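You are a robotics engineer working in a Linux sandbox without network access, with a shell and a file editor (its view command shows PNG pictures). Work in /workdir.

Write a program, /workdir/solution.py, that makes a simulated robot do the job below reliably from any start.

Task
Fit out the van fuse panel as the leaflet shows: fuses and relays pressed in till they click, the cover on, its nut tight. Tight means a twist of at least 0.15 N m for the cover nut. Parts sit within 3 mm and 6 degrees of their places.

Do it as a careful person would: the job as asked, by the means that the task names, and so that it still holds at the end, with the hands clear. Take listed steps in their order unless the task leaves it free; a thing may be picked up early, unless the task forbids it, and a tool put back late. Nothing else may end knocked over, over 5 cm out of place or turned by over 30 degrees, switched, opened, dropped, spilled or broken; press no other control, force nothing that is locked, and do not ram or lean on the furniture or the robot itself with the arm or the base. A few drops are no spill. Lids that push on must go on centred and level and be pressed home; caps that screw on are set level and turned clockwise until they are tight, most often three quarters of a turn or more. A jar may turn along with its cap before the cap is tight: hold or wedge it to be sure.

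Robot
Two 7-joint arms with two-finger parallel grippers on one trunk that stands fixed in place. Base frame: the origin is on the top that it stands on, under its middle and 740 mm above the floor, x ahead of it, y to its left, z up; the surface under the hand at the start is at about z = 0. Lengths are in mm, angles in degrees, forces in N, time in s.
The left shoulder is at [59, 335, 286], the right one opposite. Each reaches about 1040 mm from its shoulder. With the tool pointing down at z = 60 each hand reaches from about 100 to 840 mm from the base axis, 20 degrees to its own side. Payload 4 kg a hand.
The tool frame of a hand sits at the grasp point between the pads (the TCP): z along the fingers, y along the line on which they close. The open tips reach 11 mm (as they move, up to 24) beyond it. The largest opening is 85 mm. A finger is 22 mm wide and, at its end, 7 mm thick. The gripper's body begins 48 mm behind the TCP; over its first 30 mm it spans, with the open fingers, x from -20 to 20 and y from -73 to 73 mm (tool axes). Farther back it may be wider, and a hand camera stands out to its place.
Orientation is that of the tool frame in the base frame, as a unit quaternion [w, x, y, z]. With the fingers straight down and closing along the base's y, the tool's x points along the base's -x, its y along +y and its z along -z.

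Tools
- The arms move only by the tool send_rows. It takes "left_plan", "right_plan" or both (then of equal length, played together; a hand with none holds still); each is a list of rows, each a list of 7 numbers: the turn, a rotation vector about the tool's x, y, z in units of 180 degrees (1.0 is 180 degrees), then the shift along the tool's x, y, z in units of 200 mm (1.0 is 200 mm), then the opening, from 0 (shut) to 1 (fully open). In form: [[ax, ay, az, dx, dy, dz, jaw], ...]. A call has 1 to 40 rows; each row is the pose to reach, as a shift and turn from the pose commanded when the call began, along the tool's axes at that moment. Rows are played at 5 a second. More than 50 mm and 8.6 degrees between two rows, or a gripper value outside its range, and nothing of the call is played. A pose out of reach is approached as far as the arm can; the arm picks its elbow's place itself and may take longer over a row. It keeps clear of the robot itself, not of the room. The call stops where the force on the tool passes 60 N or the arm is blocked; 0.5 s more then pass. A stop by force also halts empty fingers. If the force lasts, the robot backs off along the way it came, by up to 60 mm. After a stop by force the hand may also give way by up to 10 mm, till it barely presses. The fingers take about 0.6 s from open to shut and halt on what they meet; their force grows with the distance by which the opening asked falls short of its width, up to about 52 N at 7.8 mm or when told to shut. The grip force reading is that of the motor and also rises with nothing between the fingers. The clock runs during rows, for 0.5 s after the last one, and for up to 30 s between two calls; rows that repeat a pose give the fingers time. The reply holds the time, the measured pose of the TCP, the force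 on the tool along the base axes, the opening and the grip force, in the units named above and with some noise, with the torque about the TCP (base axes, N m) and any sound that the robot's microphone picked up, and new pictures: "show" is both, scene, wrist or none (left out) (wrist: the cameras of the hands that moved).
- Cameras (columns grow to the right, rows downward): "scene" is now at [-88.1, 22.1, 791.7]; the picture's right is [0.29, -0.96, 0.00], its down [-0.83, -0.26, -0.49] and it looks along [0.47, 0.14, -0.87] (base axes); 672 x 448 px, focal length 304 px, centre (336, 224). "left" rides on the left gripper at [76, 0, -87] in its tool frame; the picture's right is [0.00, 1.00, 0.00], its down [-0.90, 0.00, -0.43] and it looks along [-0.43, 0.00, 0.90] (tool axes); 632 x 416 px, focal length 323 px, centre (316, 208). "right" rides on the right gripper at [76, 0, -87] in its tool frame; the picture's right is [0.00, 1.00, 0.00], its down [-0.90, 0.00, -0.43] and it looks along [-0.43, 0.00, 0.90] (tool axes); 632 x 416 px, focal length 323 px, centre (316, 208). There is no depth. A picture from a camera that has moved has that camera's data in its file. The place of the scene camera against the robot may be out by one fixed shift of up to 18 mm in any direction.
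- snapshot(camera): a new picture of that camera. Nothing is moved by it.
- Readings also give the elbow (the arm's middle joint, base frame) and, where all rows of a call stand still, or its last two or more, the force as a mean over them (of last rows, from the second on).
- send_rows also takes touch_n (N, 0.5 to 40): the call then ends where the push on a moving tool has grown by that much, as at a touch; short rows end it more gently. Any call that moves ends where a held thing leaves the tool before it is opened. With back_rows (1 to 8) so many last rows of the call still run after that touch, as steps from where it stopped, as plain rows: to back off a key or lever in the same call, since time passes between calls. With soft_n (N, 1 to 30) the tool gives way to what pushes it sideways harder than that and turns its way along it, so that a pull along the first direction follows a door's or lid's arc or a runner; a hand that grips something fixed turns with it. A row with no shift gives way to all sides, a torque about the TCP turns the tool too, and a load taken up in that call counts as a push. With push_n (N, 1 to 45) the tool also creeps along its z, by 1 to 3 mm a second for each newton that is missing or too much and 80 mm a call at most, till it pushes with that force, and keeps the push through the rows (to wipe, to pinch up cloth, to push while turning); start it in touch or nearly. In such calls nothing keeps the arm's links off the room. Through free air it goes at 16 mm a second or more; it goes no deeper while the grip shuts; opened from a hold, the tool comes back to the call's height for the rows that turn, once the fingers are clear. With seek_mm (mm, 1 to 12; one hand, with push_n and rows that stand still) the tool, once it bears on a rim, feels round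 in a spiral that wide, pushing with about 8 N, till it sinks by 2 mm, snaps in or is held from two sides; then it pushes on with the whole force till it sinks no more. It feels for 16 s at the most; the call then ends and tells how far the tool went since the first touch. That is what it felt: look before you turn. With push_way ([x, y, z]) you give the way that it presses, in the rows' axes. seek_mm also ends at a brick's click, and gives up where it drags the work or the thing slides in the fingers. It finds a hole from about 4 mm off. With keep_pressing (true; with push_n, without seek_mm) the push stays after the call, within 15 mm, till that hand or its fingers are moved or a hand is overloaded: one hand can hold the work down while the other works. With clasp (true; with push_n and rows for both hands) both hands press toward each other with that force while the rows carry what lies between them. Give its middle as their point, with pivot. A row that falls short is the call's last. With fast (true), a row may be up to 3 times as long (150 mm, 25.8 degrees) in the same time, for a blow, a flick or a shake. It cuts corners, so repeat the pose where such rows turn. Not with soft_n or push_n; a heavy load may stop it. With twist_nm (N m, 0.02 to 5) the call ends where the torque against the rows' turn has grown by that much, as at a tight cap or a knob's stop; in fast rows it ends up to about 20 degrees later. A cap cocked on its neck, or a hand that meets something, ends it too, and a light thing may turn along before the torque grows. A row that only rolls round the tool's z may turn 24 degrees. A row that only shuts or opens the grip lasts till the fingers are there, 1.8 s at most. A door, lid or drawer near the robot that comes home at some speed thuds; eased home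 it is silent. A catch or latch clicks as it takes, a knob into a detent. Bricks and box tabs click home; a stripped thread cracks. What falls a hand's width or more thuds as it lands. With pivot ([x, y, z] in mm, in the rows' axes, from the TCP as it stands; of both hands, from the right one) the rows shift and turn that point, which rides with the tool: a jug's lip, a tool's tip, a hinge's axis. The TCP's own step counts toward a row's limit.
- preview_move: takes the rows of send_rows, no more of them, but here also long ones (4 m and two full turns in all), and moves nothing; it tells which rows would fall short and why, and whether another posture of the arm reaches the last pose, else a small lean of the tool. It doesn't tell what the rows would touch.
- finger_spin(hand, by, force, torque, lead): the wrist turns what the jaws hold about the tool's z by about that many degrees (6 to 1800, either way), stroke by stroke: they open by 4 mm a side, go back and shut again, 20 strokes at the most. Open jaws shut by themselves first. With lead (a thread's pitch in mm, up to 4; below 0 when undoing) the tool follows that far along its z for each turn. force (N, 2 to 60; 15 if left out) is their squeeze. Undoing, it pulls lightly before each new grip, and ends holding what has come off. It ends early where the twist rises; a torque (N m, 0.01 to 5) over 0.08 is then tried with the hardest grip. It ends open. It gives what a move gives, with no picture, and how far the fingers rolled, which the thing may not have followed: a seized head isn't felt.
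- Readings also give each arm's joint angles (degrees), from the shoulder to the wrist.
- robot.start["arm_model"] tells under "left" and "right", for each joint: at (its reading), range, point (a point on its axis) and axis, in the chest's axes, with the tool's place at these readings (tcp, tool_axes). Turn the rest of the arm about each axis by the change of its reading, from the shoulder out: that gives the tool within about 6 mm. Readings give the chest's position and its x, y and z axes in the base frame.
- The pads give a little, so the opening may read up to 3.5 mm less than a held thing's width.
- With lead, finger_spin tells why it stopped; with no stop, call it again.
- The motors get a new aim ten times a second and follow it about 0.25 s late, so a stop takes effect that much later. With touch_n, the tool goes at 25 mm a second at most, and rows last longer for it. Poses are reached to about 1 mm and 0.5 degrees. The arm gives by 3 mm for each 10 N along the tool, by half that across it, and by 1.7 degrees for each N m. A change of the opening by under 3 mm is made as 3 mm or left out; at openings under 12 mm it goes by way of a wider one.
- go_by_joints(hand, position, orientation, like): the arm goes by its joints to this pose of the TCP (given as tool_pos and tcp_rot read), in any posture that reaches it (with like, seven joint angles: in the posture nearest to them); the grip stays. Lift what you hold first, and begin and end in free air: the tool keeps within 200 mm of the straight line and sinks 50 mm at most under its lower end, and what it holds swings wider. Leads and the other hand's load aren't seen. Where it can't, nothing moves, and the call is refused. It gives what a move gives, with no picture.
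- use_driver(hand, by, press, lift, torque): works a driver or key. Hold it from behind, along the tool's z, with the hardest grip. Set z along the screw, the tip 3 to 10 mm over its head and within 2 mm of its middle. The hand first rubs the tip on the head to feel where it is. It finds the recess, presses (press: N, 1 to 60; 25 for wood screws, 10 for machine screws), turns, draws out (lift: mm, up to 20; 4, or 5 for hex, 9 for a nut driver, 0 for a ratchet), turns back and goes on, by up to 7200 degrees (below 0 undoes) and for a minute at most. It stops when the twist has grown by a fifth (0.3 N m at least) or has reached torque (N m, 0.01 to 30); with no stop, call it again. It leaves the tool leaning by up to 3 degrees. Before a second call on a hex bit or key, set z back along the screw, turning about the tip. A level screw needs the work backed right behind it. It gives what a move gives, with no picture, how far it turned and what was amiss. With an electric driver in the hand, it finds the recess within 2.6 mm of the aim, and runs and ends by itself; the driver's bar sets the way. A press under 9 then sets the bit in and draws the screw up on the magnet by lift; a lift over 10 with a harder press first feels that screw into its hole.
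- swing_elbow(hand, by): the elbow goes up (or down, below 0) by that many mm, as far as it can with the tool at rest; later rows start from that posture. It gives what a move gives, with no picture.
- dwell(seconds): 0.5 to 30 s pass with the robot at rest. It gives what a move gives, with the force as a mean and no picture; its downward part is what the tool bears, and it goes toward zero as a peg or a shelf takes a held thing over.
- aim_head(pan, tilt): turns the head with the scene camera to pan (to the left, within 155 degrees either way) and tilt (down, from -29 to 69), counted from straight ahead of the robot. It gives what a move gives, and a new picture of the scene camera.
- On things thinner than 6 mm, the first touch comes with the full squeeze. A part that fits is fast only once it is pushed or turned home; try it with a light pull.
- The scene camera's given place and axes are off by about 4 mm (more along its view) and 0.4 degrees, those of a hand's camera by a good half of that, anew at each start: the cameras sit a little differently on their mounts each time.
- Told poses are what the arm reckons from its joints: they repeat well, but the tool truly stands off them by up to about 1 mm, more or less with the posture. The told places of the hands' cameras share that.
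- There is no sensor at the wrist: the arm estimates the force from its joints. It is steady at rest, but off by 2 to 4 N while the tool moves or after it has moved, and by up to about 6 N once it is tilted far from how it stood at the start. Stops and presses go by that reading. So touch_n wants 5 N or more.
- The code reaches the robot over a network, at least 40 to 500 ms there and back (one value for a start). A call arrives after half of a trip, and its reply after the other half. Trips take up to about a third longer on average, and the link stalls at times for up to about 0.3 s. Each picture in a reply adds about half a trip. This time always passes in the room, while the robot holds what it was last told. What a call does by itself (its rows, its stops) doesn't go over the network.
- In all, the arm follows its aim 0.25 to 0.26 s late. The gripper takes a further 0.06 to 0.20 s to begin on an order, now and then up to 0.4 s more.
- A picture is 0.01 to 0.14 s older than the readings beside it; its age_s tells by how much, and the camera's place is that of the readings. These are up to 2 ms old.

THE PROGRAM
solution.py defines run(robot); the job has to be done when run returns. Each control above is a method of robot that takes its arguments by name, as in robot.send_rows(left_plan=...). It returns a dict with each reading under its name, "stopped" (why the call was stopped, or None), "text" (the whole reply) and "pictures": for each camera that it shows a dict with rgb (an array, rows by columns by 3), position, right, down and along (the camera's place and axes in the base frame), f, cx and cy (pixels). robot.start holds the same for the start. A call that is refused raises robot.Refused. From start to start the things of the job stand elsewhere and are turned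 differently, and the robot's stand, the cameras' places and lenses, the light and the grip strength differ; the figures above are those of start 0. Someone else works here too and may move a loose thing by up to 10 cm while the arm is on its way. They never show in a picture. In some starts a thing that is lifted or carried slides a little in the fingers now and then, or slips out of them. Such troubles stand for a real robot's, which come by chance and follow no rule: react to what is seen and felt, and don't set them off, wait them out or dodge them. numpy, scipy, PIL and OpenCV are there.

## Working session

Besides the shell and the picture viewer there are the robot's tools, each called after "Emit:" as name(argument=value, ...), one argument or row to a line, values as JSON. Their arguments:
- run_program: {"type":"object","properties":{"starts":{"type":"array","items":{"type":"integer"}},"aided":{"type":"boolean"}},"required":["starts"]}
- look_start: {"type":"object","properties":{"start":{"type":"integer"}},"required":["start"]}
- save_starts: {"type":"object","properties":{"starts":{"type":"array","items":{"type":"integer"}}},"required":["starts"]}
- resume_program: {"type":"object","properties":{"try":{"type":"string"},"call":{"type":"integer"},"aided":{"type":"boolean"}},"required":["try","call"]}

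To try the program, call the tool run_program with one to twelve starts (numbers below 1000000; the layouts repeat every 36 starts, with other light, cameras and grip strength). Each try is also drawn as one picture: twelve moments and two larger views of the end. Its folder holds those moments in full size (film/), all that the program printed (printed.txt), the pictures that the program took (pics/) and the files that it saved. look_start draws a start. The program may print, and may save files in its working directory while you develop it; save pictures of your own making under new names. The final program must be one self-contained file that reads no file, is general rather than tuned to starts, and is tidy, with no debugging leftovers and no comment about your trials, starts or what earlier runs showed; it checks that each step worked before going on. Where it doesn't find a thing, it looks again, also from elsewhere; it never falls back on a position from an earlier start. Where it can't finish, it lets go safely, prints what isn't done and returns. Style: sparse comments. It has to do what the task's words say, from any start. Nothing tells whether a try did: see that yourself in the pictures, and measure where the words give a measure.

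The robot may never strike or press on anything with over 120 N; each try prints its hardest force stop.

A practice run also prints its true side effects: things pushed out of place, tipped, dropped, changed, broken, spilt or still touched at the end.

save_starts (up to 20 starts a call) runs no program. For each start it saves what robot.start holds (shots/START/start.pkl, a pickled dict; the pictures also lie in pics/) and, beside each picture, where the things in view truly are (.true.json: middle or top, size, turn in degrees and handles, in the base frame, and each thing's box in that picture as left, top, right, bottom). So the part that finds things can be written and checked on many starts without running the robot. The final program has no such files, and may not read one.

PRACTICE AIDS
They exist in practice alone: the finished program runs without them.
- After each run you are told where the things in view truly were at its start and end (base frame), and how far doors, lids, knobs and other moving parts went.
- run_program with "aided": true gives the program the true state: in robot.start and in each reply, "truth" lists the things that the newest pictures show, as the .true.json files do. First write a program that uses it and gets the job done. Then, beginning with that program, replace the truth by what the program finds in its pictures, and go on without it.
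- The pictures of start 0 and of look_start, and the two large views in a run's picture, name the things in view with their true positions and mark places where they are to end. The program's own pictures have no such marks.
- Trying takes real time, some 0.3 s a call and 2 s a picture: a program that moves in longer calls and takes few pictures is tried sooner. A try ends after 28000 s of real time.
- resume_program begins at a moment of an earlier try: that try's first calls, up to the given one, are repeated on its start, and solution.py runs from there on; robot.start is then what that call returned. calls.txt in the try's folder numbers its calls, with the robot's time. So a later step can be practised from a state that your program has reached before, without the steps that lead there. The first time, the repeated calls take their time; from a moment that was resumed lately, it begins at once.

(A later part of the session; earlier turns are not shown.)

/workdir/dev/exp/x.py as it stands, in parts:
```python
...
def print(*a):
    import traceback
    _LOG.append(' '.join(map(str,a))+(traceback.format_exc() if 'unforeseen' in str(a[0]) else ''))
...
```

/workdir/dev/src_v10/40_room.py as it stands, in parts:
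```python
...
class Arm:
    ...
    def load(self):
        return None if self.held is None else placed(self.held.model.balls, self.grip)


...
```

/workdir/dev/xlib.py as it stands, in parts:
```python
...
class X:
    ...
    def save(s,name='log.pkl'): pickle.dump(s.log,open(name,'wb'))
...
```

Emit:
run_program(
  starts=[168,3],
  aided=true,
)

```text
start 168: the program ran to its end; ended at 1042 s after 386 calls; force stops 1, the hardest at 60 N; side effects: none; picture: runs/064_start168/film.png
truly, at the start (base frame, mm): fuse cover middle [243.0, 125.0, 18.0], turned 57.0 degrees; yellow fuse middle [335.0, 619.0, 5.0], turned -38.0 degrees; green fuse middle [588.0, 432.0, 5.0], turned -74.0 degrees; yellow fuse middle [362.0, 315.0, 5.0], turned -97.0 degrees; orange fuse middle [598.0, 612.0, 5.0], turned -70.0 degrees; red fuse middle [412.0, 210.0, 5.0], turned 47.0 degrees; plug-in relay middle [-45.0, 268.0, 14.0], turned -156.0 degrees; plug-in relay middle [55.0, 84.0, 14.0], turned -166.0 degrees; cover nut middle [491.0, 366.0, 7.0], turned 17.0 degrees; leaflet middle [512.0, 32.0, 133.0], turned -137.0 degrees; brown fuse middle [467.0, 594.0, 20.0], turned -135.0 degrees; fuse holder middle [467.0, 594.0, 8.0], turned -135.0 degrees
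truly, at the end (base frame, mm): fuse cover middle [243.0, 125.0, 18.0], turned 57.0 degrees; yellow fuse middle [261.0, 339.0, 34.0], turned 45.0 degrees; green fuse middle [278.0, 356.0, 34.0], turned -135.0 degrees; yellow fuse middle [295.0, 373.0, 34.0], turned -135.0 degrees; orange fuse middle [227.0, 305.0, 34.0], turned 45.0 degrees; red fuse middle [210.0, 288.0, 34.0], turned 45.0 degrees; blue fuse middle [193.0, 271.0, 34.0], turned 45.0 degrees; plug-in relay middle [164.0, 243.0, 37.0], turned 45.0 degrees; plug-in relay middle [324.0, 400.0, 37.0], turned -135.0 degrees; cover nut middle [491.0, 366.0, 7.0], turned 17.0 degrees; brown fuse middle [467.0, 594.0, 20.0], turned -135.0 degrees; fuse holder middle [467.0, 594.0, 8.0], turned -135.0 degrees
2 retries; Not done: cover, nut, tightening the nut

start 3: the program ran to its end; ended at 1097 s after 437 calls; force stops 0; side effects: none; picture: runs/064_start3/film.png
truly, at the start (base frame, mm): fuse cover middle [336.0, -214.0, 18.0], turned 110.0 degrees; green fuse middle [293.0, 184.0, 5.0], turned -173.0 degrees; yellow fuse middle [69.0, -61.0, 5.0], turned 3.0 degrees; orange fuse middle [407.0, 178.0, 5.0], turned 135.0 degrees; red fuse middle [326.0, 27.0, 5.0], turned 119.0 degrees; blue fuse middle [392.0, 24.0, 5.0], turned -134.0 degrees; plug-in relay middle [221.0, -321.0, 14.0], turned -167.0 degrees; cover nut middle [227.0, 182.0, 7.0], turned -46.0 degrees; leaflet middle [581.0, -92.0, 133.0], turned -97.0 degrees; brown fuse middle [160.0, 300.0, 20.0], turned -90.0 degrees; relay holder middle [160.0, -310.0, 8.0], turned -90.0 degrees; fuse holder middle [160.0, 300.0, 8.0], turned -90.0 degrees
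truly, at the end (base frame, mm): fuse cover middle [336.0, -214.0, 18.0], turned 110.0 degrees; yellow fuse middle [195.0, -26.0, 34.0], turned -90.0 degrees; green fuse middle [196.0, -2.0, 34.0], turned 90.0 degrees; yellow fuse middle [195.0, 22.0, 34.0], turned -90.0 degrees; orange fuse middle [195.0, -74.0, 34.0], turned -90.0 degrees; red fuse middle [195.0, -98.0, 34.0], turned 90.0 degrees; blue fuse middle [195.0, -122.0, 34.0], turned 90.0 degrees; plug-in relay middle [196.0, -162.0, 37.0], turned -90.0 degrees; plug-in relay middle [195.0, 62.0, 37.0], turned -90.0 degrees; cover nut middle [227.0, 182.0, 7.0], turned -46.0 degrees; relay holder middle [160.0, -310.0, 8.0], turned -90.0 degrees
0 retries; Not done: cover, nut, tightening the nut
```

```bash
cd /workdir; for r in 064_start168 064_start3; do echo == $r; grep -E "PRESS|plan_pressing|depth|push_n|done|trying|limit" runs/$r/log.txt | grep -vE "push_n': (3|10|14|21)\}" | cut -c1-170; done
```

```text
== 064_start168
[65 194s] PRESS
[65 194s]   plan_pressing left way 3 cost 53 tool z [ 0.  0. -1.]
[74 221s]    depth p [295.6 371.9  74.6] F [-3.2  0.  25.8] None
[77 227s]    done
the green fuse wasn't where the fingers went; trying again
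[111 322s] PRESS
[111 322s]   plan_pressing right way 7 cost 29 tool z [-0.18  0.18 -0.97]
[116 340s]    depth p [277.1 361.8  80.8] F [-0.3 -2.4 14.8] None
[117 343s]    . send_rows right {'push_n': 33} p [278.4 362.3  80.1] F [-1.5 -9.6 32.5] w 0.0 | 
[118 347s]    . send_rows right {'push_n': 33} p [278.5 361.4  75.8] F [-0.4 -7.3 33.4] w 0.0 | heard: snap
[121 352s]    done
[157 447s] PRESS
[157 447s]   plan_pressing right way 1 cost 0 tool z [ 0.  0. -1.]
[161 456s]    depth p [263.1 340.7  79.6] F [-0.1 -3.6 17.9] None
[162 459s]    . send_rows right {'push_n': 33} p [263.6 341.1  78.7] F [ -2.1 -11.3  33.3] w 0.0 | 
[163 460s]    . send_rows right {'push_n': 33} p [262.1 340.2  74.9] F [-0.8  0.7  1.1] w 0.0 | heard: snap | stops so far: 1, the hardest at 60 N | stopped in row 3 (rig
[165 463s]    done
something is in the right arm's way; trying again
[206 583s] PRESS
[206 583s]   plan_pressing right way 3 cost 1 tool z [ 0.  0. -1.]
[210 593s]    depth p [229.7 306.6  78.6] F [-0.3 -4.3 18.2] None
[211 595s]    . send_rows right {'push_n': 33} p [230.1 306.7  78.3] F [ -0.9 -11.6  33.3] w 0.0 | stops so far: 2, the hardest at 60 N
[212 600s]    . send_rows right {'push_n': 33} p [228.7 306.   74.5] F [-1.7 -8.2 32.6] w 0.0 | heard: snap | stops so far: 2, the hardest at 60 N
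[215 605s]    done
[253 717s] PRESS
[253 717s]   plan_pressing right way 0 cost 1 tool z [ 0.  0. -1.]
[257 727s]    depth p [212.4 289.5  74.9] F [-0.1 -4.3 14.8] None
[260 732s]    done
[298 832s] PRESS
[298 832s]   plan_pressing right way 0 cost 1 tool z [ 0.  0. -1.]
[302 842s]    depth p [195.7 272.5  74.7] F [-0.4 -4.7 17.3] None
[305 848s]    done
[330 906s] PRESS
[330 906s]   plan_pressing left way 0 cost 24 tool z [ 0.  0. -1.]
[334 916s]    depth p [323.6 401.5  78.7] F [-6.1  1.5 29.1] None
[337 921s]    done
[366 992s] PRESS
[366 992s]   plan_pressing right way 0 cost 33 tool z [ 0.  0. -1.]
[374 1018s]    depth p [163.1 246.1  82.7] F [-3.2 -4.6 20.7] None
[375 1020s]    . send_rows right {'push_n': 38} p [164.6 244.7  79. ] F [ -3.5 -14.1  37. ] w 0.0 | heard: snap | stops so far: 2, the hardest at 60 N
[378 1026s]    done
Not done: cover, nut, tightening the nut
== 064_start3
[61 184s] PRESS
[61 184s]   plan_pressing right way 0 cost 0 tool z [ 0. -0. -1.]
[65 193s]    depth p [195.   23.1  74.6] F [-0.5 -2.3 23.5] None
[68 199s]    done
[99 268s] PRESS
[99 268s]   plan_pressing left way 0 cost 1 tool z [ 0. -0. -1.]
[103 277s]    depth p [194.1  -3.4  74.8] F [-1.8  3.4 25.3] None
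[106 282s]    done
[206 546s] PRESS
[206 546s]   plan_pressing right way 1 cost 0 tool z [ 0. -0. -1.]
[210 555s]    depth p [195.7 -24.7  75. ] F [-0.1 -1.2 25.4] None
[213 560s]    done
[246 646s] PRESS
[246 646s]   plan_pressing left way 1 cost 0 tool z [ 0. -0. -1.]
[250 655s]    depth p [194.3 -75.1  75. ] F [-2.4  6.1 21.5] None
[253 660s]    done
[291 754s] PRESS
[291 754s]   plan_pressing left way 0 cost 0 tool z [ 0. -0. -1.]
[295 763s]    depth p [194.9 -99.8  74.6] F [-1.9  4.9 22.2] None
[298 768s]    done
[338 868s] PRESS
[338 868s]   plan_pressing left way 0 cost 0 tool z [ 0. -0. -1.]
[342 878s]    depth p [ 194.9 -123.    75.1] F [-0.8  6.2 19.3] None
[345 883s]    done
[373 947s] PRESS
[373 947s]   plan_pressing right way 2 cost 1 tool z [ 0. -0. -1.]
[377 956s]    depth p [195.2  63.5  83.1] F [ 0.1 -4.4 30.8] None
[378 958s]    . send_rows right {'push_n': 38} p [195.3  63.2  82.2] F [ 0.2 -5.1 37.2] w 0.0 | 
[379 962s]    . send_rows right {'push_n': 38} p [195.2  62.   79.4] F [-0.3 -6.  37.6] w 0.0 | heard: snap
[382 968s]    done
[425 1068s] PRESS
[425 1068s]   plan_pressing left way 0 cost 2 tool z [ 0. -0. -1.]
[429 1078s]    depth p [ 194.1 -162.    83. ] F [-1.4  8.4 26.3] None
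[430 1080s]    . send_rows left {'push_n': 38} p [ 194.6 -161.7   79. ] F [-0.3 12.4 37.2] w 0.0 | heard: snap
[433 1085s]    done
Not done: cover, nut, tightening the nut
```

```bash
cd /workdir; cat dev/src/[1-8]*.py > solution.py; grep -nE '^.{121,}$' solution.py; python3 -m py_compile solution.py; rm -rf __pycache__; cp solution.py dev/final_v6.py; wc -l solution.py; diff dev/final_v5.py dev/final_v6.py
```

```text
2211 solution.py
1957,1959c1957,1958
<         self.move(arm, arm.aim.shifted(25 * Z), step=10)
<         thing.fitted = not fit.forces or self.snapped or self.press(arm, thing)
<         self.move(arm, stroke.start, step=12)
---
>         self.move(arm, arm.aim.shifted(25 * Z), stroke.start, step=10)
>         thing.fitted = not fit.forces or self.snapped or self.press(thing)
1984c1983
<     def drive(self, arm, forces, more=0):
---
>     def drive(self, arm, forces):
1993,1994d1991
<         if more and not self.snapped:
<             self.move(arm, arm.aim.shifted(-GIVE * more * Z), step=1, hold=3)
2006,2012c2003,2025
<     def press(self, arm, thing):
<         """Press a fuse or relay home by its head; tells whether it is."""
<         for more in (0, 9):
<             home = self.feel(arm, thing.pose(thing.model.body.half * Z))
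<             if arm.pose.p[2] < home - 2:
<                 return False
<             self.drive(arm, (45, 45), more)
---
>     def plan_pressing(self, thing, head):
>         """The best stroke down to a part's head; fingers that leaned across a fuse would slip off it."""
>         ways = [(0, 0), (0, 180), *grid((0, 15, -15, 30, -30), (90, 270))]
>         ends = [Pose(head, thing.pose.R @ turn(X, lean) @ turn(Z, yaw) @ DOWN).back(tip_reach(0)) for lean, yaw in ways]
>         pairs = [(end.shifted(70 * Z), end) for end in ends]
>         options = [stroke for arm in self.arms for stroke in self.strokes(arm, pairs, arm.width, None, thing)]
>         if not options:
>             raise Failed(f"no hand can press the {thing.name}")
>         return min(options, key=lambda stroke: stroke.cost + 4 * abs(ways[stroke.index][0]))
> 
>     def press(self, thing):
>         """Press a fuse or relay home with shut fingers; tells whether it is."""
>         head, usual = thing.pose(thing.model.body.half * Z), max(FITS[thing.model].forces)
>         stroke = self.plan_pressing(thing, head)
>         arm = stroke.arm
>         self.goto(stroke)
>         for newtons in (usual, usual + 5):
>             home = self.feel(arm, head)
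>             if arm.pose.p[2] > home - 2:
>                 # First by a set depth: should the part give way, the fingers stop short of the panel.
>                 self.move(arm, arm.aim.shifted(-15 * Z), step=2, hold=3)
>             if arm.pose.p[2] > home - 2:
>                 self.drive(arm, [newtons] * 3 + [min(newtons + 5, 45)])
2015,2017c2028,2031
<             if self.snapped:
<                 return True
<         return abs(height) < 1
---
>             if self.snapped or height < -2:
>                 break
>         self.move(arm, stroke.start, step=12)
>         return self.snapped or abs(height) < 1
```

Emit:
run_program(
  starts=[171,172,173,204,195,212],
)

```text
start 171: the program ran to its end; ended at 3430 s after 1417 calls; force stops 0; side effects: none; picture: runs/065_start171/film.png
truly, at the start (base frame, mm): fuse cover middle [393.0, 76.0, 18.0], turned -139.0 degrees; green fuse middle [614.0, 484.0, 5.0], turned 114.0 degrees; yellow fuse middle [314.0, 439.0, 5.0], turned -19.0 degrees; orange fuse middle [478.0, 652.0, 5.0], turned 61.0 degrees; red fuse middle [708.0, 392.0, 5.0], turned 9.0 degrees; blue fuse middle [374.0, 646.0, 5.0], turned -20.0 degrees; plug-in relay middle [301.0, 364.0, 14.0], turned -107.0 degrees; plug-in relay middle [27.0, 198.0, 14.0], turned -75.0 degrees; cover nut middle [436.0, 238.0, 7.0], turned 4.0 degrees; brown fuse middle [537.0, 523.0, 20.0], turned -135.0 degrees; leaflet middle [684.0, 77.0, 133.0], turned -132.0 degrees; fuse holder middle [537.0, 523.0, 8.0], turned -135.0 degrees; relay holder middle [106.0, 92.0, 8.0], turned -135.0 degrees
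truly, at the end (base frame, mm): fuse cover middle [393.0, 76.0, 18.0], turned -139.0 degrees; yellow fuse middle [182.0, 433.0, 5.0], turned 141.0 degrees; green fuse middle [614.0, 484.0, 5.0], turned 114.0 degrees; yellow fuse middle [365.0, 302.0, 34.0], turned -135.0 degrees; orange fuse middle [478.0, 652.0, 5.0], turned 61.0 degrees; red fuse middle [708.0, 392.0, 5.0], turned 9.0 degrees; blue fuse middle [374.0, 646.0, 5.0], turned -20.0 degrees; plug-in relay middle [301.0, 364.0, 14.0], turned -107.0 degrees; plug-in relay middle [27.0, 198.0, 14.0], turned -75.0 degrees; cover nut middle [436.0, 238.0, 7.0], turned 4.0 degrees; brown fuse middle [537.0, 523.0, 20.0], turned -135.0 degrees; fuse holder middle [537.0, 523.0, 8.0], turned -135.0 degrees
there is no way to take the green fuse; trying again
the green fuse isn't found
Not done: green fuse at -48 mm, yellow fuse at -24 mm, orange fuse at 24 mm, red fuse at 48 mm, blue fuse at 72 mm, relay at -112 mm, relay at 112 mm, cover, nut, tightening the nut

start 172: the program ran to its end; ended at 1090 s after 434 calls; force stops 0; side effects: none; picture: runs/065_start172/film.png
truly, at the start (base frame, mm): fuse cover middle [371.0, -397.0, 18.0], turned -79.0 degrees; yellow fuse middle [54.0, -249.0, 5.0], turned 12.0 degrees; green fuse middle [312.0, 156.0, 5.0], turned -63.0 degrees; yellow fuse middle [434.0, -116.0, 5.0], turned -62.0 degrees; orange fuse middle [64.0, 97.0, 5.0], turned -76.0 degrees; red fuse middle [260.0, 59.0, 5.0], turned 5.0 degrees; blue fuse middle [276.0, 262.0, 5.0], turned 139.0 degrees; plug-in relay middle [279.0, -487.0, 14.0], turned -5.0 degrees; plug-in relay middle [-2.0, -462.0, 14.0], turned -3.0 degrees; cover nut middle [230.0, -29.0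, 7.0], turned 99.0 degrees; leaflet middle [591.0, -203.0, 133.0], turned -91.0 degrees
truly, at the end (base frame, mm): fuse cover middle [195.0, -250.0, 44.0], turned -90.0 degrees; yellow fuse middle [195.0, -226.0, 34.0], turned -90.0 degrees; green fuse middle [195.0, -202.0, 34.0], turned 90.0 degrees; yellow fuse middle [195.0, -178.0, 34.0], turned 90.0 degrees; orange fuse middle [195.0, -274.0, 34.0], turned -90.0 degrees; red fuse middle [195.0, -298.0, 34.0], turned 90.0 degrees; blue fuse middle [195.0, -322.0, 34.0], turned 90.0 degrees; plug-in relay middle [195.0, -138.0, 37.0], turned -90.0 degrees; plug-in relay middle [195.0, -362.0, 37.0], turned 90.0 degrees; cover nut middle [195.0, -250.0, 69.0], turned 88.0 degrees; relay holder middle [160.0, -510.0, 8.0], turned -90.0 degrees; brown fuse middle [160.0, 100.0, 20.0], turned -90.0 degrees; fuse holder middle [160.0, 100.0, 8.0], turned -90.0 degrees
the relay has left the right hand; looking for it
the relay has left the left hand; looking for it
The panel is fitted out.

start 173: the program ran to its end; ended at 2365 s after 887 calls; force stops 0; side effects: none; picture: runs/065_start173/film.png
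truly, at the start (base frame, mm): fuse cover middle [392.0, 330.0, 18.0], turned -92.0 degrees; yellow fuse middle [241.0, 405.0, 5.0], turned 71.0 degrees; green fuse middle [312.0, 541.0, 5.0], turned -148.0 degrees; yellow fuse middle [106.0, 215.0, 5.0], turned 62.0 degrees; orange fuse middle [322.0, 411.0, 5.0], turned -155.0 degrees; red fuse middle [314.0, 216.0, 5.0], turned -142.0 degrees; blue fuse middle [307.0, 290.0, 5.0], turned -165.0 degrees; plug-in relay middle [69.0, 84.0, 14.0], turned -58.0 degrees; plug-in relay middle [28.0, -219.0, 14.0], turned -14.0 degrees; cover nut middle [303.0, 486.0, 7.0], turned 6.0 degrees; leaflet middle [573.0, 58.0, 133.0], turned -83.0 degrees; fuse holder middle [160.0, 500.0, 8.0], turned -90.0 degrees; relay holder middle [160.0, -110.0, 8.0], turned -90.0 degrees
truly, at the end (base frame, mm): fuse cover middle [195.0, 151.0, 44.0], turned -90.0 degrees; yellow fuse middle [196.0, 222.0, 34.0], turned -90.0 degrees; green fuse middle [196.0, 198.0, 34.0], turned 90.0 degrees; yellow fuse middle [196.0, 174.0, 34.0], turned -90.0 degrees; orange fuse middle [195.0, 126.0, 34.0], turned 90.0 degrees; red fuse middle [195.0, 102.0, 34.0], turned -90.0 degrees; blue fuse middle [196.0, 78.0, 34.0], turned 90.0 degrees; plug-in relay middle [195.0, 38.0, 37.0], turned -90.0 degrees; plug-in relay middle [196.0, 262.0, 37.0], turned -90.0 degrees; cover nut middle [195.0, 150.0, 69.0], turned -150.0 degrees; fuse holder middle [160.0, 500.0, 8.0], turned -90.0 degrees
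the yellow fuse has left the right hand; looking for it
the yellow fuse has left the left hand; looking for it
something fell from the left hand; trying again
the yellow fuse has left the left hand; looking for it
the yellow fuse has left the right hand; looking for it
something fell from the left hand; trying again
the yellow fuse has left the left hand; looking for it
the yellow fuse wasn't where the fingers went; trying again
something fell from the left hand; trying again
the orange fuse has left the left hand; looking for it
something fell from the left hand; trying again
the cover has left the left hand; looking for it
The panel is fitted out.

start 204: the program ran to its end; ended at 1304 s after 448 calls; force stops 0; side effects: none; picture: runs/065_start204/film.png
truly, at the start (base frame, mm): fuse cover middle [243.0, 125.0, 18.0], turned 57.0 degrees; yellow fuse middle [335.0, 619.0, 5.0], turned -38.0 degrees; green fuse middle [588.0, 432.0, 5.0], turned -74.0 degrees; yellow fuse middle [362.0, 315.0, 5.0], turned -97.0 degrees; orange fuse middle [598.0, 612.0, 5.0], turned -70.0 degrees; red fuse middle [412.0, 210.0, 5.0], turned 47.0 degrees; blue fuse middle [238.0, 587.0, 5.0], turned 19.0 degrees; plug-in relay middle [-45.0, 268.0, 14.0], turned -156.0 degrees; plug-in relay middle [55.0, 84.0, 14.0], turned -166.0 degrees; cover nut middle [491.0, 366.0, 7.0], turned 17.0 degrees; leaflet middle [512.0, 32.0, 133.0], turned -137.0 degrees; brown fuse middle [467.0, 594.0, 20.0], turned -135.0 degrees; fuse holder middle [467.0, 594.0, 8.0], turned -135.0 degrees; relay holder middle [35.0, 163.0, 8.0], turned -135.0 degrees
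truly, at the end (base frame, mm): fuse cover middle [244.0, 322.0, 44.0], turned 45.0 degrees; yellow fuse middle [261.0, 339.0, 34.0], turned 45.0 degrees; green fuse middle [278.0, 356.0, 34.0], turned -135.0 degrees; yellow fuse middle [295.0, 373.0, 34.0], turned -135.0 degrees; orange fuse middle [227.0, 305.0, 34.0], turned 45.0 degrees; red fuse middle [210.0, 288.0, 34.0], turned 45.0 degrees; blue fuse middle [193.0, 271.0, 34.0], turned 45.0 degrees; plug-in relay middle [323.0, 401.0, 37.0], turned -135.0 degrees; plug-in relay middle [164.0, 243.0, 37.0], turned 45.0 degrees; cover nut middle [244.0, 322.0, 69.0], turned -94.0 degrees; brown fuse middle [467.0, 594.0, 20.0], turned -135.0 degrees; fuse holder middle [467.0, 594.0, 8.0], turned -135.0 degrees
the green fuse wasn't where the fingers went; trying again
the cover has left the right hand; looking for it
The panel is fitted out.

start 195: the program ran to its end; ended at 1079 s after 356 calls; force stops 0; side effects: none; picture: runs/065_start195/film.png
truly, at the start (base frame, mm): fuse cover middle [364.0, 89.0, 18.0], turned -152.0 degrees; yellow fuse middle [707.0, 633.0, 5.0], turned -176.0 degrees; green fuse middle [402.0, 622.0, 5.0], turned 112.0 degrees; yellow fuse middle [309.0, 432.0, 5.0], turned -65.0 degrees; orange fuse middle [427.0, 531.0, 5.0], turned -124.0 degrees; red fuse middle [505.0, 208.0, 5.0], turned -97.0 degrees; blue fuse middle [592.0, 253.0, 5.0], turned -167.0 degrees; plug-in relay middle [111.0, 227.0, 14.0], turned -153.0 degrees; plug-in relay middle [173.0, -32.0, 14.0], turned -134.0 degrees; cover nut middle [203.0, 271.0, 7.0], turned -7.0 degrees; leaflet middle [605.0, -18.0, 133.0], turned -137.0 degrees; brown fuse middle [537.0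, 523.0, 20.0], turned -135.0 degrees; fuse holder middle [537.0, 523.0, 8.0], turned -135.0 degrees; relay holder middle [106.0, 92.0, 8.0], turned -135.0 degrees
truly, at the end (base frame, mm): fuse cover middle [315.0, 251.0, 44.0], turned -135.0 degrees; yellow fuse middle [365.0, 302.0, 34.0], turned 45.0 degrees; green fuse middle [348.0, 285.0, 34.0], turned 45.0 degrees; yellow fuse middle [331.0, 268.0, 34.0], turned 45.0 degrees; orange fuse middle [297.0, 234.0, 34.0], turned 45.0 degrees; red fuse middle [280.0, 217.0, 34.0], turned 45.0 degrees; blue fuse middle [263.0, 200.0, 34.0], turned -135.0 degrees; plug-in relay middle [395.0, 330.0, 37.0], turned -135.0 degrees; plug-in relay middle [235.0, 173.0, 37.0], turned 45.0 degrees; cover nut middle [315.0, 251.0, 69.0], turned -36.0 degrees; brown fuse middle [537.0, 523.0, 20.0], turned -135.0 degrees; fuse holder middle [537.0, 523.0, 8.0], turned -135.0 degrees
The panel is fitted out.

start 212: the program ran to its end; ended at 1257 s after 481 calls; force stops 0; side effects: none; picture: runs/065_start212/film.png
truly, at the start (base frame, mm): fuse cover middle [493.0, -84.0, 18.0], turned 7.0 degrees; yellow fuse middle [848.0, -4.0, 5.0], turned 152.0 degrees; green fuse middle [499.0, 222.0, 5.0], turned -135.0 degrees; yellow fuse middle [552.0, 25.0, 5.0], turned 122.0 degrees; orange fuse middle [756.0, 166.0, 5.0], turned -21.0 degrees; red fuse middle [715.0, -38.0, 5.0], turned 110.0 degrees; blue fuse middle [832.0, 62.0, 5.0], turned 143.0 degrees; plug-in relay middle [249.0, -144.0, 14.0], turned -150.0 degrees; plug-in relay middle [179.0, 254.0, 14.0], turned -30.0 degrees; cover nut middle [413.0, 187.0, 7.0], turned -80.0 degrees; leaflet middle [421.0, -308.0,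 133.0], turned -171.0 degrees; brown fuse middle [650.0, 90.0, 20.0], turned -180.0 degrees; fuse holder middle [650.0, 90.0, 8.0], turned -180.0 degrees
truly, at the end (base frame, mm): fuse cover middle [300.0, 55.0, 44.0], turned 0.0 degrees; yellow fuse middle [324.0, 55.0, 34.0], turned -180.0 degrees; green fuse middle [348.0, 56.0, 34.0], turned 0.0 degrees; yellow fuse middle [372.0, 55.0, 34.0], turned 0.0 degrees; orange fuse middle [276.0, 56.0, 34.0], turned 0.0 degrees; red fuse middle [252.0, 55.0, 34.0], turned -180.0 degrees; blue fuse middle [228.0, 56.0, 34.0], turned 0.0 degrees; plug-in relay middle [412.0, 56.0, 37.0], turned -180.0 degrees; plug-in relay middle [188.0, 54.0, 37.0], turned -180.0 degrees; cover nut middle [300.0, 55.0, 69.0], turned -131.0 degrees; brown fuse middle [650.0, 90.0, 20.0], turned -180.0 degrees; fuse holder middle [650.0, 90.0, 8.0], turned -180.0 degrees; relay holder middle [40.0, 90.0, 8.0], turned -180.0 degrees
the yellow fuse lies awry in the hand; trying again
the yellow fuse lies awry in the hand; trying again
the yellow fuse lies awry in the hand; trying again
The panel is fitted out.
```

```bash
cd /workdir; cat runs/065_start171/printed.txt; ls runs/065_start171 | head; ls runs/065_start171/pics | wc -l; head -150 runs/065_start171/calls.txt | cut -c1-170
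```

```text
there is no way to take the green fuse; trying again
the green fuse isn't found
Not done: green fuse at -48 mm, yellow fuse at -24 mm, orange fuse at 24 mm, red fuse at 48 mm, blue fuse at 72 mm, relay at -112 mm, relay at 112 mm, cover, nut, tightening the nut
calls.txt
film
film.png
pics
printed.txt
solution.py
888
1 3.8 s aim_head
2 6.1 s aim_head
3 7.9 s aim_head
4 16.1 s go_by_joints
5 19.1 s go_by_joints
6 21.3 s go_by_joints
7 23.7 s go_by_joints
8 26.1 s go_by_joints
9 29.8 s go_by_joints
10 29.9 s snapshot
11 39.8 s go_by_joints
12 39.9 s snapshot
13 42.6 s go_by_joints
14 42.7 s snapshot
15 48.4 s go_by_joints
16 51.0 s go_by_joints
17 53.3 s go_by_joints
18 54.7 s go_by_joints
19 56.9 s go_by_joints
20 60.8 s go_by_joints
21 62.8 s go_by_joints
22 64.6 s go_by_joints
23 64.7 s snapshot
24 74.4 s go_by_joints
25 74.5 s snapshot
26 78.0 s go_by_joints
27 81.5 s go_by_joints
28 81.6 s snapshot
29 81.8 s snapshot
30 117.5 s go_by_joints
31 117.6 s snapshot
32 122.7 s go_by_joints
33 122.8 s snapshot
34 124.5 s go_by_joints
35 124.6 s snapshot
36 130.3 s go_by_joints
37 136.6 s go_by_joints
38 136.7 s snapshot
39 143.2 s go_by_joints
40 143.3 s snapshot
41 150.1 s go_by_joints
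42 151.5 s go_by_joints
43 154.0 s go_by_joints
44 155.0 s go_by_joints
45 156.4 s go_by_joints
46 156.5 s snapshot
47 159.5 s go_by_joints
48 161.5 s go_by_joints
49 166.4 s go_by_joints
50 169.2 s go_by_joints
51 171.1 s go_by_joints
52 171.2 s snapshot
53 174.8 s go_by_joints
54 177.5 s go_by_joints
55 183.2 s go_by_joints
56 184.8 s go_by_joints
57 186.9 s go_by_joints
58 196.3 s go_by_joints
59 196.4 s snapshot
60 200.0 s go_by_joints
61 200.1 s snapshot
62 207.8 s go_by_joints
63 207.9 s snapshot
64 221.1 s go_by_joints
65 221.3 s snapshot
66 224.7 s go_by_joints
67 225.6 s go_by_joints
68 227.4 s aim_head
69 229.9 s aim_head
70 231.8 s aim_head
71 236.7 s go_by_joints
72 236.8 s snapshot
73 239.3 s go_by_joints
74 239.4 s snapshot
75 242.3 s go_by_joints
76 242.4 s snapshot
77 252.9 s go_by_joints
78 253.0 s snapshot
79 257.6 s go_by_joints
80 257.7 s snapshot
81 263.1 s go_by_joints
82 263.2 s snapshot
83 270.1 s go_by_joints
84 270.2 s snapshot
85 276.6 s go_by_joints
86 276.6 s snapshot
87 281.9 s go_by_joints
88 282.0 s snapshot
89 288.3 s go_by_joints
90 288.4 s snapshot
91 294.4 s go_by_joints
92 294.6 s snapshot
93 300.7 s go_by_joints
94 300.9 s snapshot
95 306.2 s go_by_joints
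96 306.3 s snapshot
97 316.2 s go_by_joints
98 316.3 s snapshot
99 323.0 s go_by_joints
100 323.1 s snapshot
101 326.0 s go_by_joints
102 326.1 s snapshot
103 333.8 s go_by_joints
104 333.9 s snapshot
105 339.0 s go_by_joints
106 339.1 s snapshot
107 342.6 s go_by_joints
108 342.7 s snapshot
109 345.8 s go_by_joints
110 345.9 s snapshot
111 348.0 s send_rows
112 350.6 s send_rows
113 352.4 s send_rows
114 355.1 s send_rows
115 356.8 s go_by_joints
116 359.9 s go_by_joints
117 360.0 s snapshot
118 363.0 s go_by_joints
119 365.3 s go_by_joints
120 367.3 s send_rows
121 369.3 s send_rows
122 371.1 s send_rows
123 372.7 s send_rows
124 374.7 s send_rows
125 376.9 s go_by_joints
126 378.7 s go_by_joints
127 382.6 s go_by_joints
128 386.7 s go_by_joints
129 386.8 s snapshot
130 387.8 s send_rows
131 391.0 s send_rows
132 394.1 s send_rows
133 396.5 s send_rows
134 398.5 s send_rows
135 400.3 s send_rows
136 402.9 s send_rows
137 403.8 s go_by_joints
138 407.1 s go_by_joints
139 410.9 s go_by_joints
140 413.3 s go_by_joints
141 418.1 s go_by_joints
142 419.9 s aim_head
143 422.5 s aim_head
144 424.4 s aim_head
145 430.4 s go_by_joints
146 430.5 s snapshot
147 432.6 s go_by_joints
148 433.5 s go_by_joints
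149 435.3 s aim_head
150 437.9 s aim_head
```

View /workdir/runs/065_start171/film.png

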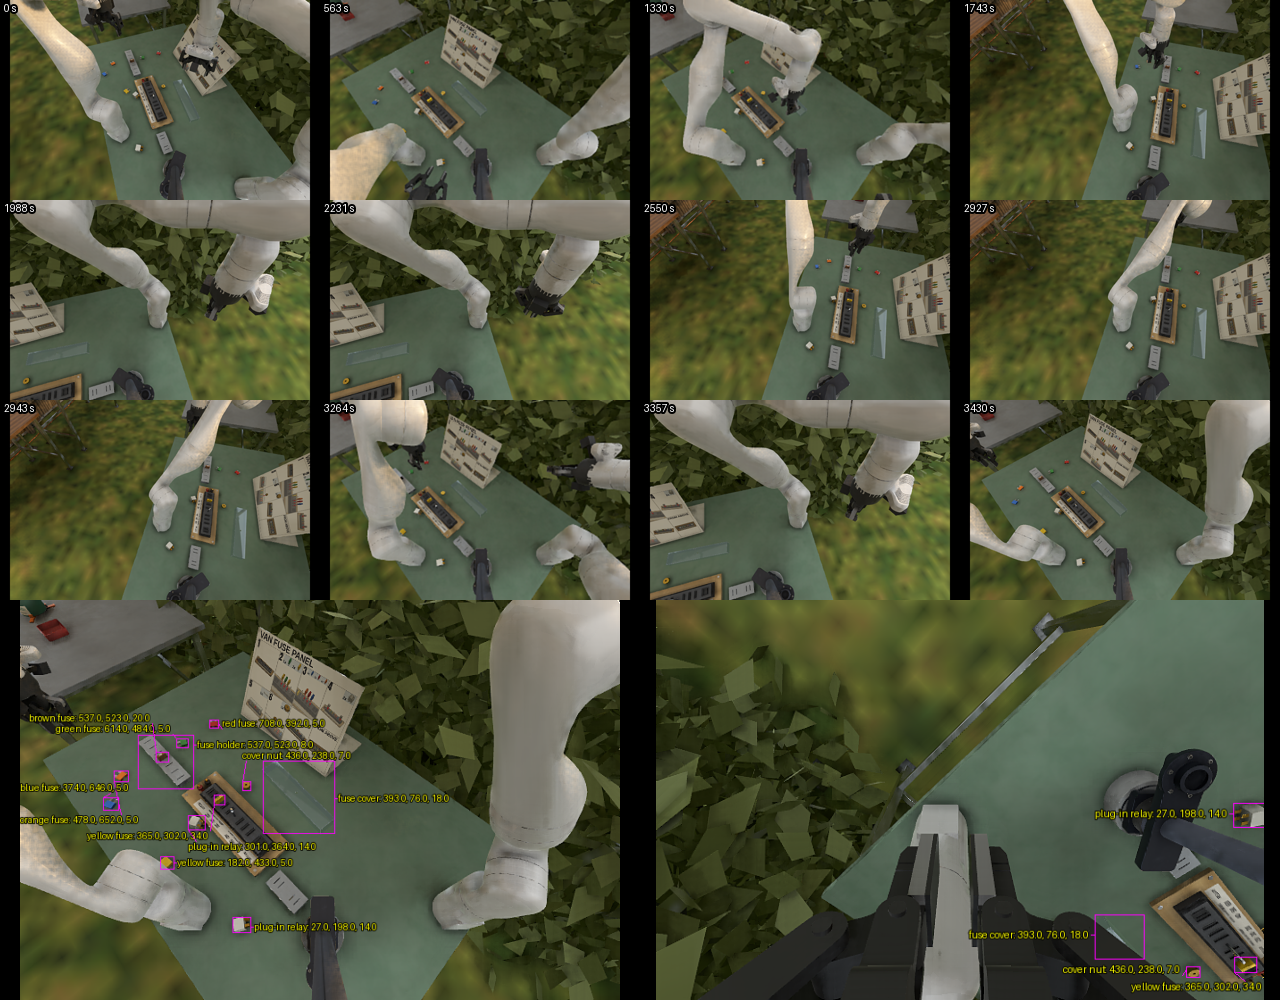

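```bash
cd /workdir; ls dev/src; grep -n "green\|COLOURS\|def " dev/src/4*.py dev/src/3*.py | cut -c1-170 | head -90; cat dev/off.py | head -40
```

```text
10_base.py
20_see.py
30_models.py
40_room.py
50_drive.py
60_scene.py
70_reach.py
80_job.py
dev/src/40_room.py:17:    def __init__(self, name, model, pose, sharp=0.0, fit=0.0):
dev/src/40_room.py:21:    def blocks(self):
dev/src/40_room.py:24:    def screen(self, grow):
dev/src/40_room.py:28:def rod(a, b, radius):
dev/src/40_room.py:37:def hand_blocks(pose, opening):
dev/src/40_room.py:45:    def __init__(self, blocks, back=None, feet=None):
dev/src/40_room.py:51:    def gap(self, points, horizon=100):
dev/src/40_room.py:64:    def clearance(self, balls):
dev/src/40_room.py:70:    def leeway(self, balls):
dev/src/40_room.py:79:def ball_gap(a, b):
dev/src/40_room.py:92:    def __init__(self, start, name):
dev/src/40_room.py:102:    def read(self, reply):
dev/src/40_room.py:110:    def balls(self, Q, opening=None, load=None):
dev/src/40_room.py:122:    def holds(self):
dev/src/40_room.py:126:    def load(self):
dev/src/40_room.py:130:def bent(Q):
dev/src/40_room.py:135:def ease(Q):
dev/src/40_room.py:140:def elbow_rise(balls):
dev/src/40_room.py:147:def span(model, grip):
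dev/src/40_room.py:151:def placed(balls, pose):
dev/src/40_room.py:155:def find_path(arm, goal, gaps, rng, tries=300):
dev/src/40_room.py:161:    def free(a, b):
dev/src/40_room.py:166:    def grow(tree, parents, target):
dev/src/40_room.py:176:    def branch(tree, parents):
dev/src/30_models.py:6:    def __init__(self, boxes, coat, outline=None, rests=(Z,), turns=range(0, 180, 10)):
dev/src/30_models.py:17:def plug_model(thick, wide, tall, bevel, pin_rows, pin_span, pin_length, pin_paint, marks=()):
dev/src/30_models.py:39:def panel_model():
dev/src/30_models.py:62:def slab_model(length, width, height, paint, side_paint, edges=None):
dev/src/30_models.py:71:def rolled(degrees):
dev/src/30_models.py:76:def nut_model():
dev/src/30_models.py:93:def leaflet_model():
dev/src/30_models.py:99:    def patches(xs, shares, area, paint):
dev/src/30_models.py:129:def tip_reach(opening):
dev/src/30_models.py:133:def hand_boxes(opening):
dev/src/30_models.py:150:def hand_balls(opening):
dev/src/30_models.py:160:def hand_skin(opening):
from data import *
from PIL import Image
import time
def picture(run,f):
    j=json.load(open(f'/workdir/runs/{run}/pics/{f}.json')); j['rgb']=np.array(Image.open(f'/workdir/runs/{run}/pics/{f}.png').convert('RGB')); return j
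class Off:
    def __init__(self,run,panel,things=()):
        self.run=run; r=Rob(); r.start=load(int(run.split('start')[1])%36)[0]; D=self.D=Fitter(r)
        D.things=[Thing('panel',PANEL,panel,1,1),Thing('fuse holder',FUSE_HOLDER,panel*Pose((-350,-35,0)),1,1),Thing('relay holder',RELAY_HOLDER,panel*Pose((260,-35,0)),1,1),*things]
        D.lay_out([D.view(picture(run,'000_scene'))]); D.fence(); D.hint=panel.p
    def at(self,f,width=44,like=None):
        D=self.D; j=picture(self.run,f); side=f.split('_')[1]
        if side=='scene': return D.view(j)
        arm=D.arms[HANDS.index(side)]; cam=Pose(j['position'],Rotation.from_matrix(np.column_stack([j['right'],j['down'],j['along']])).as_matrix())
        arm.pose=arm.aim=cam*MOUNT.inv; arm.width=width
        s=D.strokes(arm,[(arm.pose,arm.pose)],width); self.strokes=s
        if s: arm.q=s[0].q_start
        v=D.view(j,arm); v.rgb=j['rgb'].astype(float); return v
    def lens(self,views):
        l=views[0].lens; sp=np.array([3,3,5,.006,.006,.006])
        for v in views: v.mask([t.screen(2) for t in self.D.things if t.name!='panel'])
        x,s=align([(PANEL.outline,v) for v in views],lambda x:[(v.pose*Pose().nudged(x)).inv*self.D.panel.pose for v in views],sp,(8,6,4,3,2,2))
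        l.fix=l.fix*Pose().nudged(x); return x,s
    def fitted(self,n):
        for name,x in STEPS[:n]:
            m=MODELS[name]; t=Thing(name,m,self.D.panel.pose*seats(m,x)[0],1,1); t.fitted=True; self.D.things.append(t)
def show(ts): return [(t.name,t.pose.p.round(1).tolist(),f'sharp {t.sharp:.2f} fit {t.fit:.2f}',bool(t.sure),t.studied) for t in ts]
```

```bash
cd /workdir; cat > dev/t50.py <<'EOF'
import json,glob,numpy as np,os
from PIL import Image
P=np.array([614,484,5.])
out=[]
for f in sorted(glob.glob('runs/065_start171/pics/*.json'),key=lambda f:int(os.path.basename(f).split('_')[0]))[:260]:
    d=json.load(open(f))
    if 'position' not in d: d=d.get('camera',d)
    v=P-np.array(d['position']); z=v@np.array(d['along'])
    if z<=0: continue
    u=d['cx']+d['f']*(v@np.array(d['right']))/z; w=d['cy']+d['f']*(v@np.array(d['down']))/z
    if 20<u<2*d['cx']-20 and 20<w<2*d['cy']-20: out.append((f,u,w,z))
print([(os.path.basename(f)[:-5],int(z)) for f,u,w,z in out][:60])
sel=out[:4]+sorted(out,key=lambda o:o[3])[:8]
S=Image.new('RGB',(1200,900))
for k,(f,u,w,z) in enumerate(sel):
    r=max(20,int(323*45/z)); S.paste(Image.open(f[:-5]+'.png').crop((int(u-r),int(w-r),int(u+r),int(w+r))).resize((300,300),Image.BICUBIC),(300*(k%4),300*(k//4)))
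print([(os.path.basename(f)[:-5],int(z)) for f,u,w,z in sel]); S.save('view/a.png')
EOF
python3 dev/t50.py
```

```text
[('000_left', 538), ('000_scene', 1094), ('000_right', 493), ('002_scene', 1078), ('003_scene', 1030), ('037_right', 507), ('038_scene', 1030), ('088_scene', 1047), ('089_scene', 1031), ('100_left', 296), ('105_left', 320), ('128_left', 254), ('130_left', 267), ('133_left', 393), ('172_scene', 1047), ('173_scene', 1031), ('175_left', 200), ('179_scene', 1047), ('180_scene', 1031), ('182_left', 188), ('186_scene', 1047), ('187_scene', 1031), ('195_left', 317), ('198_left', 343), ('237_left', 319), ('248_left', 317), ('296_scene', 1046), ('297_scene', 1031), ('299_left', 199), ('301_left', 182), ('305_scene', 1047), ('306_scene', 1031), ('308_left', 403), ('312_left', 317), ('318_left', 317), ('330_left', 320), ('335_left', 419), ('347_left', 329), ('400_scene', 1047), ('401_scene', 1031), ('403_left', 200), ('405_left', 182), ('409_scene', 1047), ('410_scene', 1030), ('412_left', 377), ('418_left', 320), ('424_left', 283), ('428_left', 329), ('440_left', 328), ('467_left', 316), ('488_right', 301), ('502_left', 200), ('506_scene', 1047), ('507_scene', 1031), ('509_left', 326), ('513_left', 298), ('518_left', 342), ('520_left', 333), ('537_left', 310), ('542_left', 286)]
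[('000_left', 538), ('000_scene', 1094), ('000_right', 493), ('002_scene', 1078), ('405_left', 182), ('301_left', 182), ('600_left', 186), ('182_left', 188), ('732_left', 188), ('299_left', 199), ('403_left', 200), ('502_left', 200)]
```

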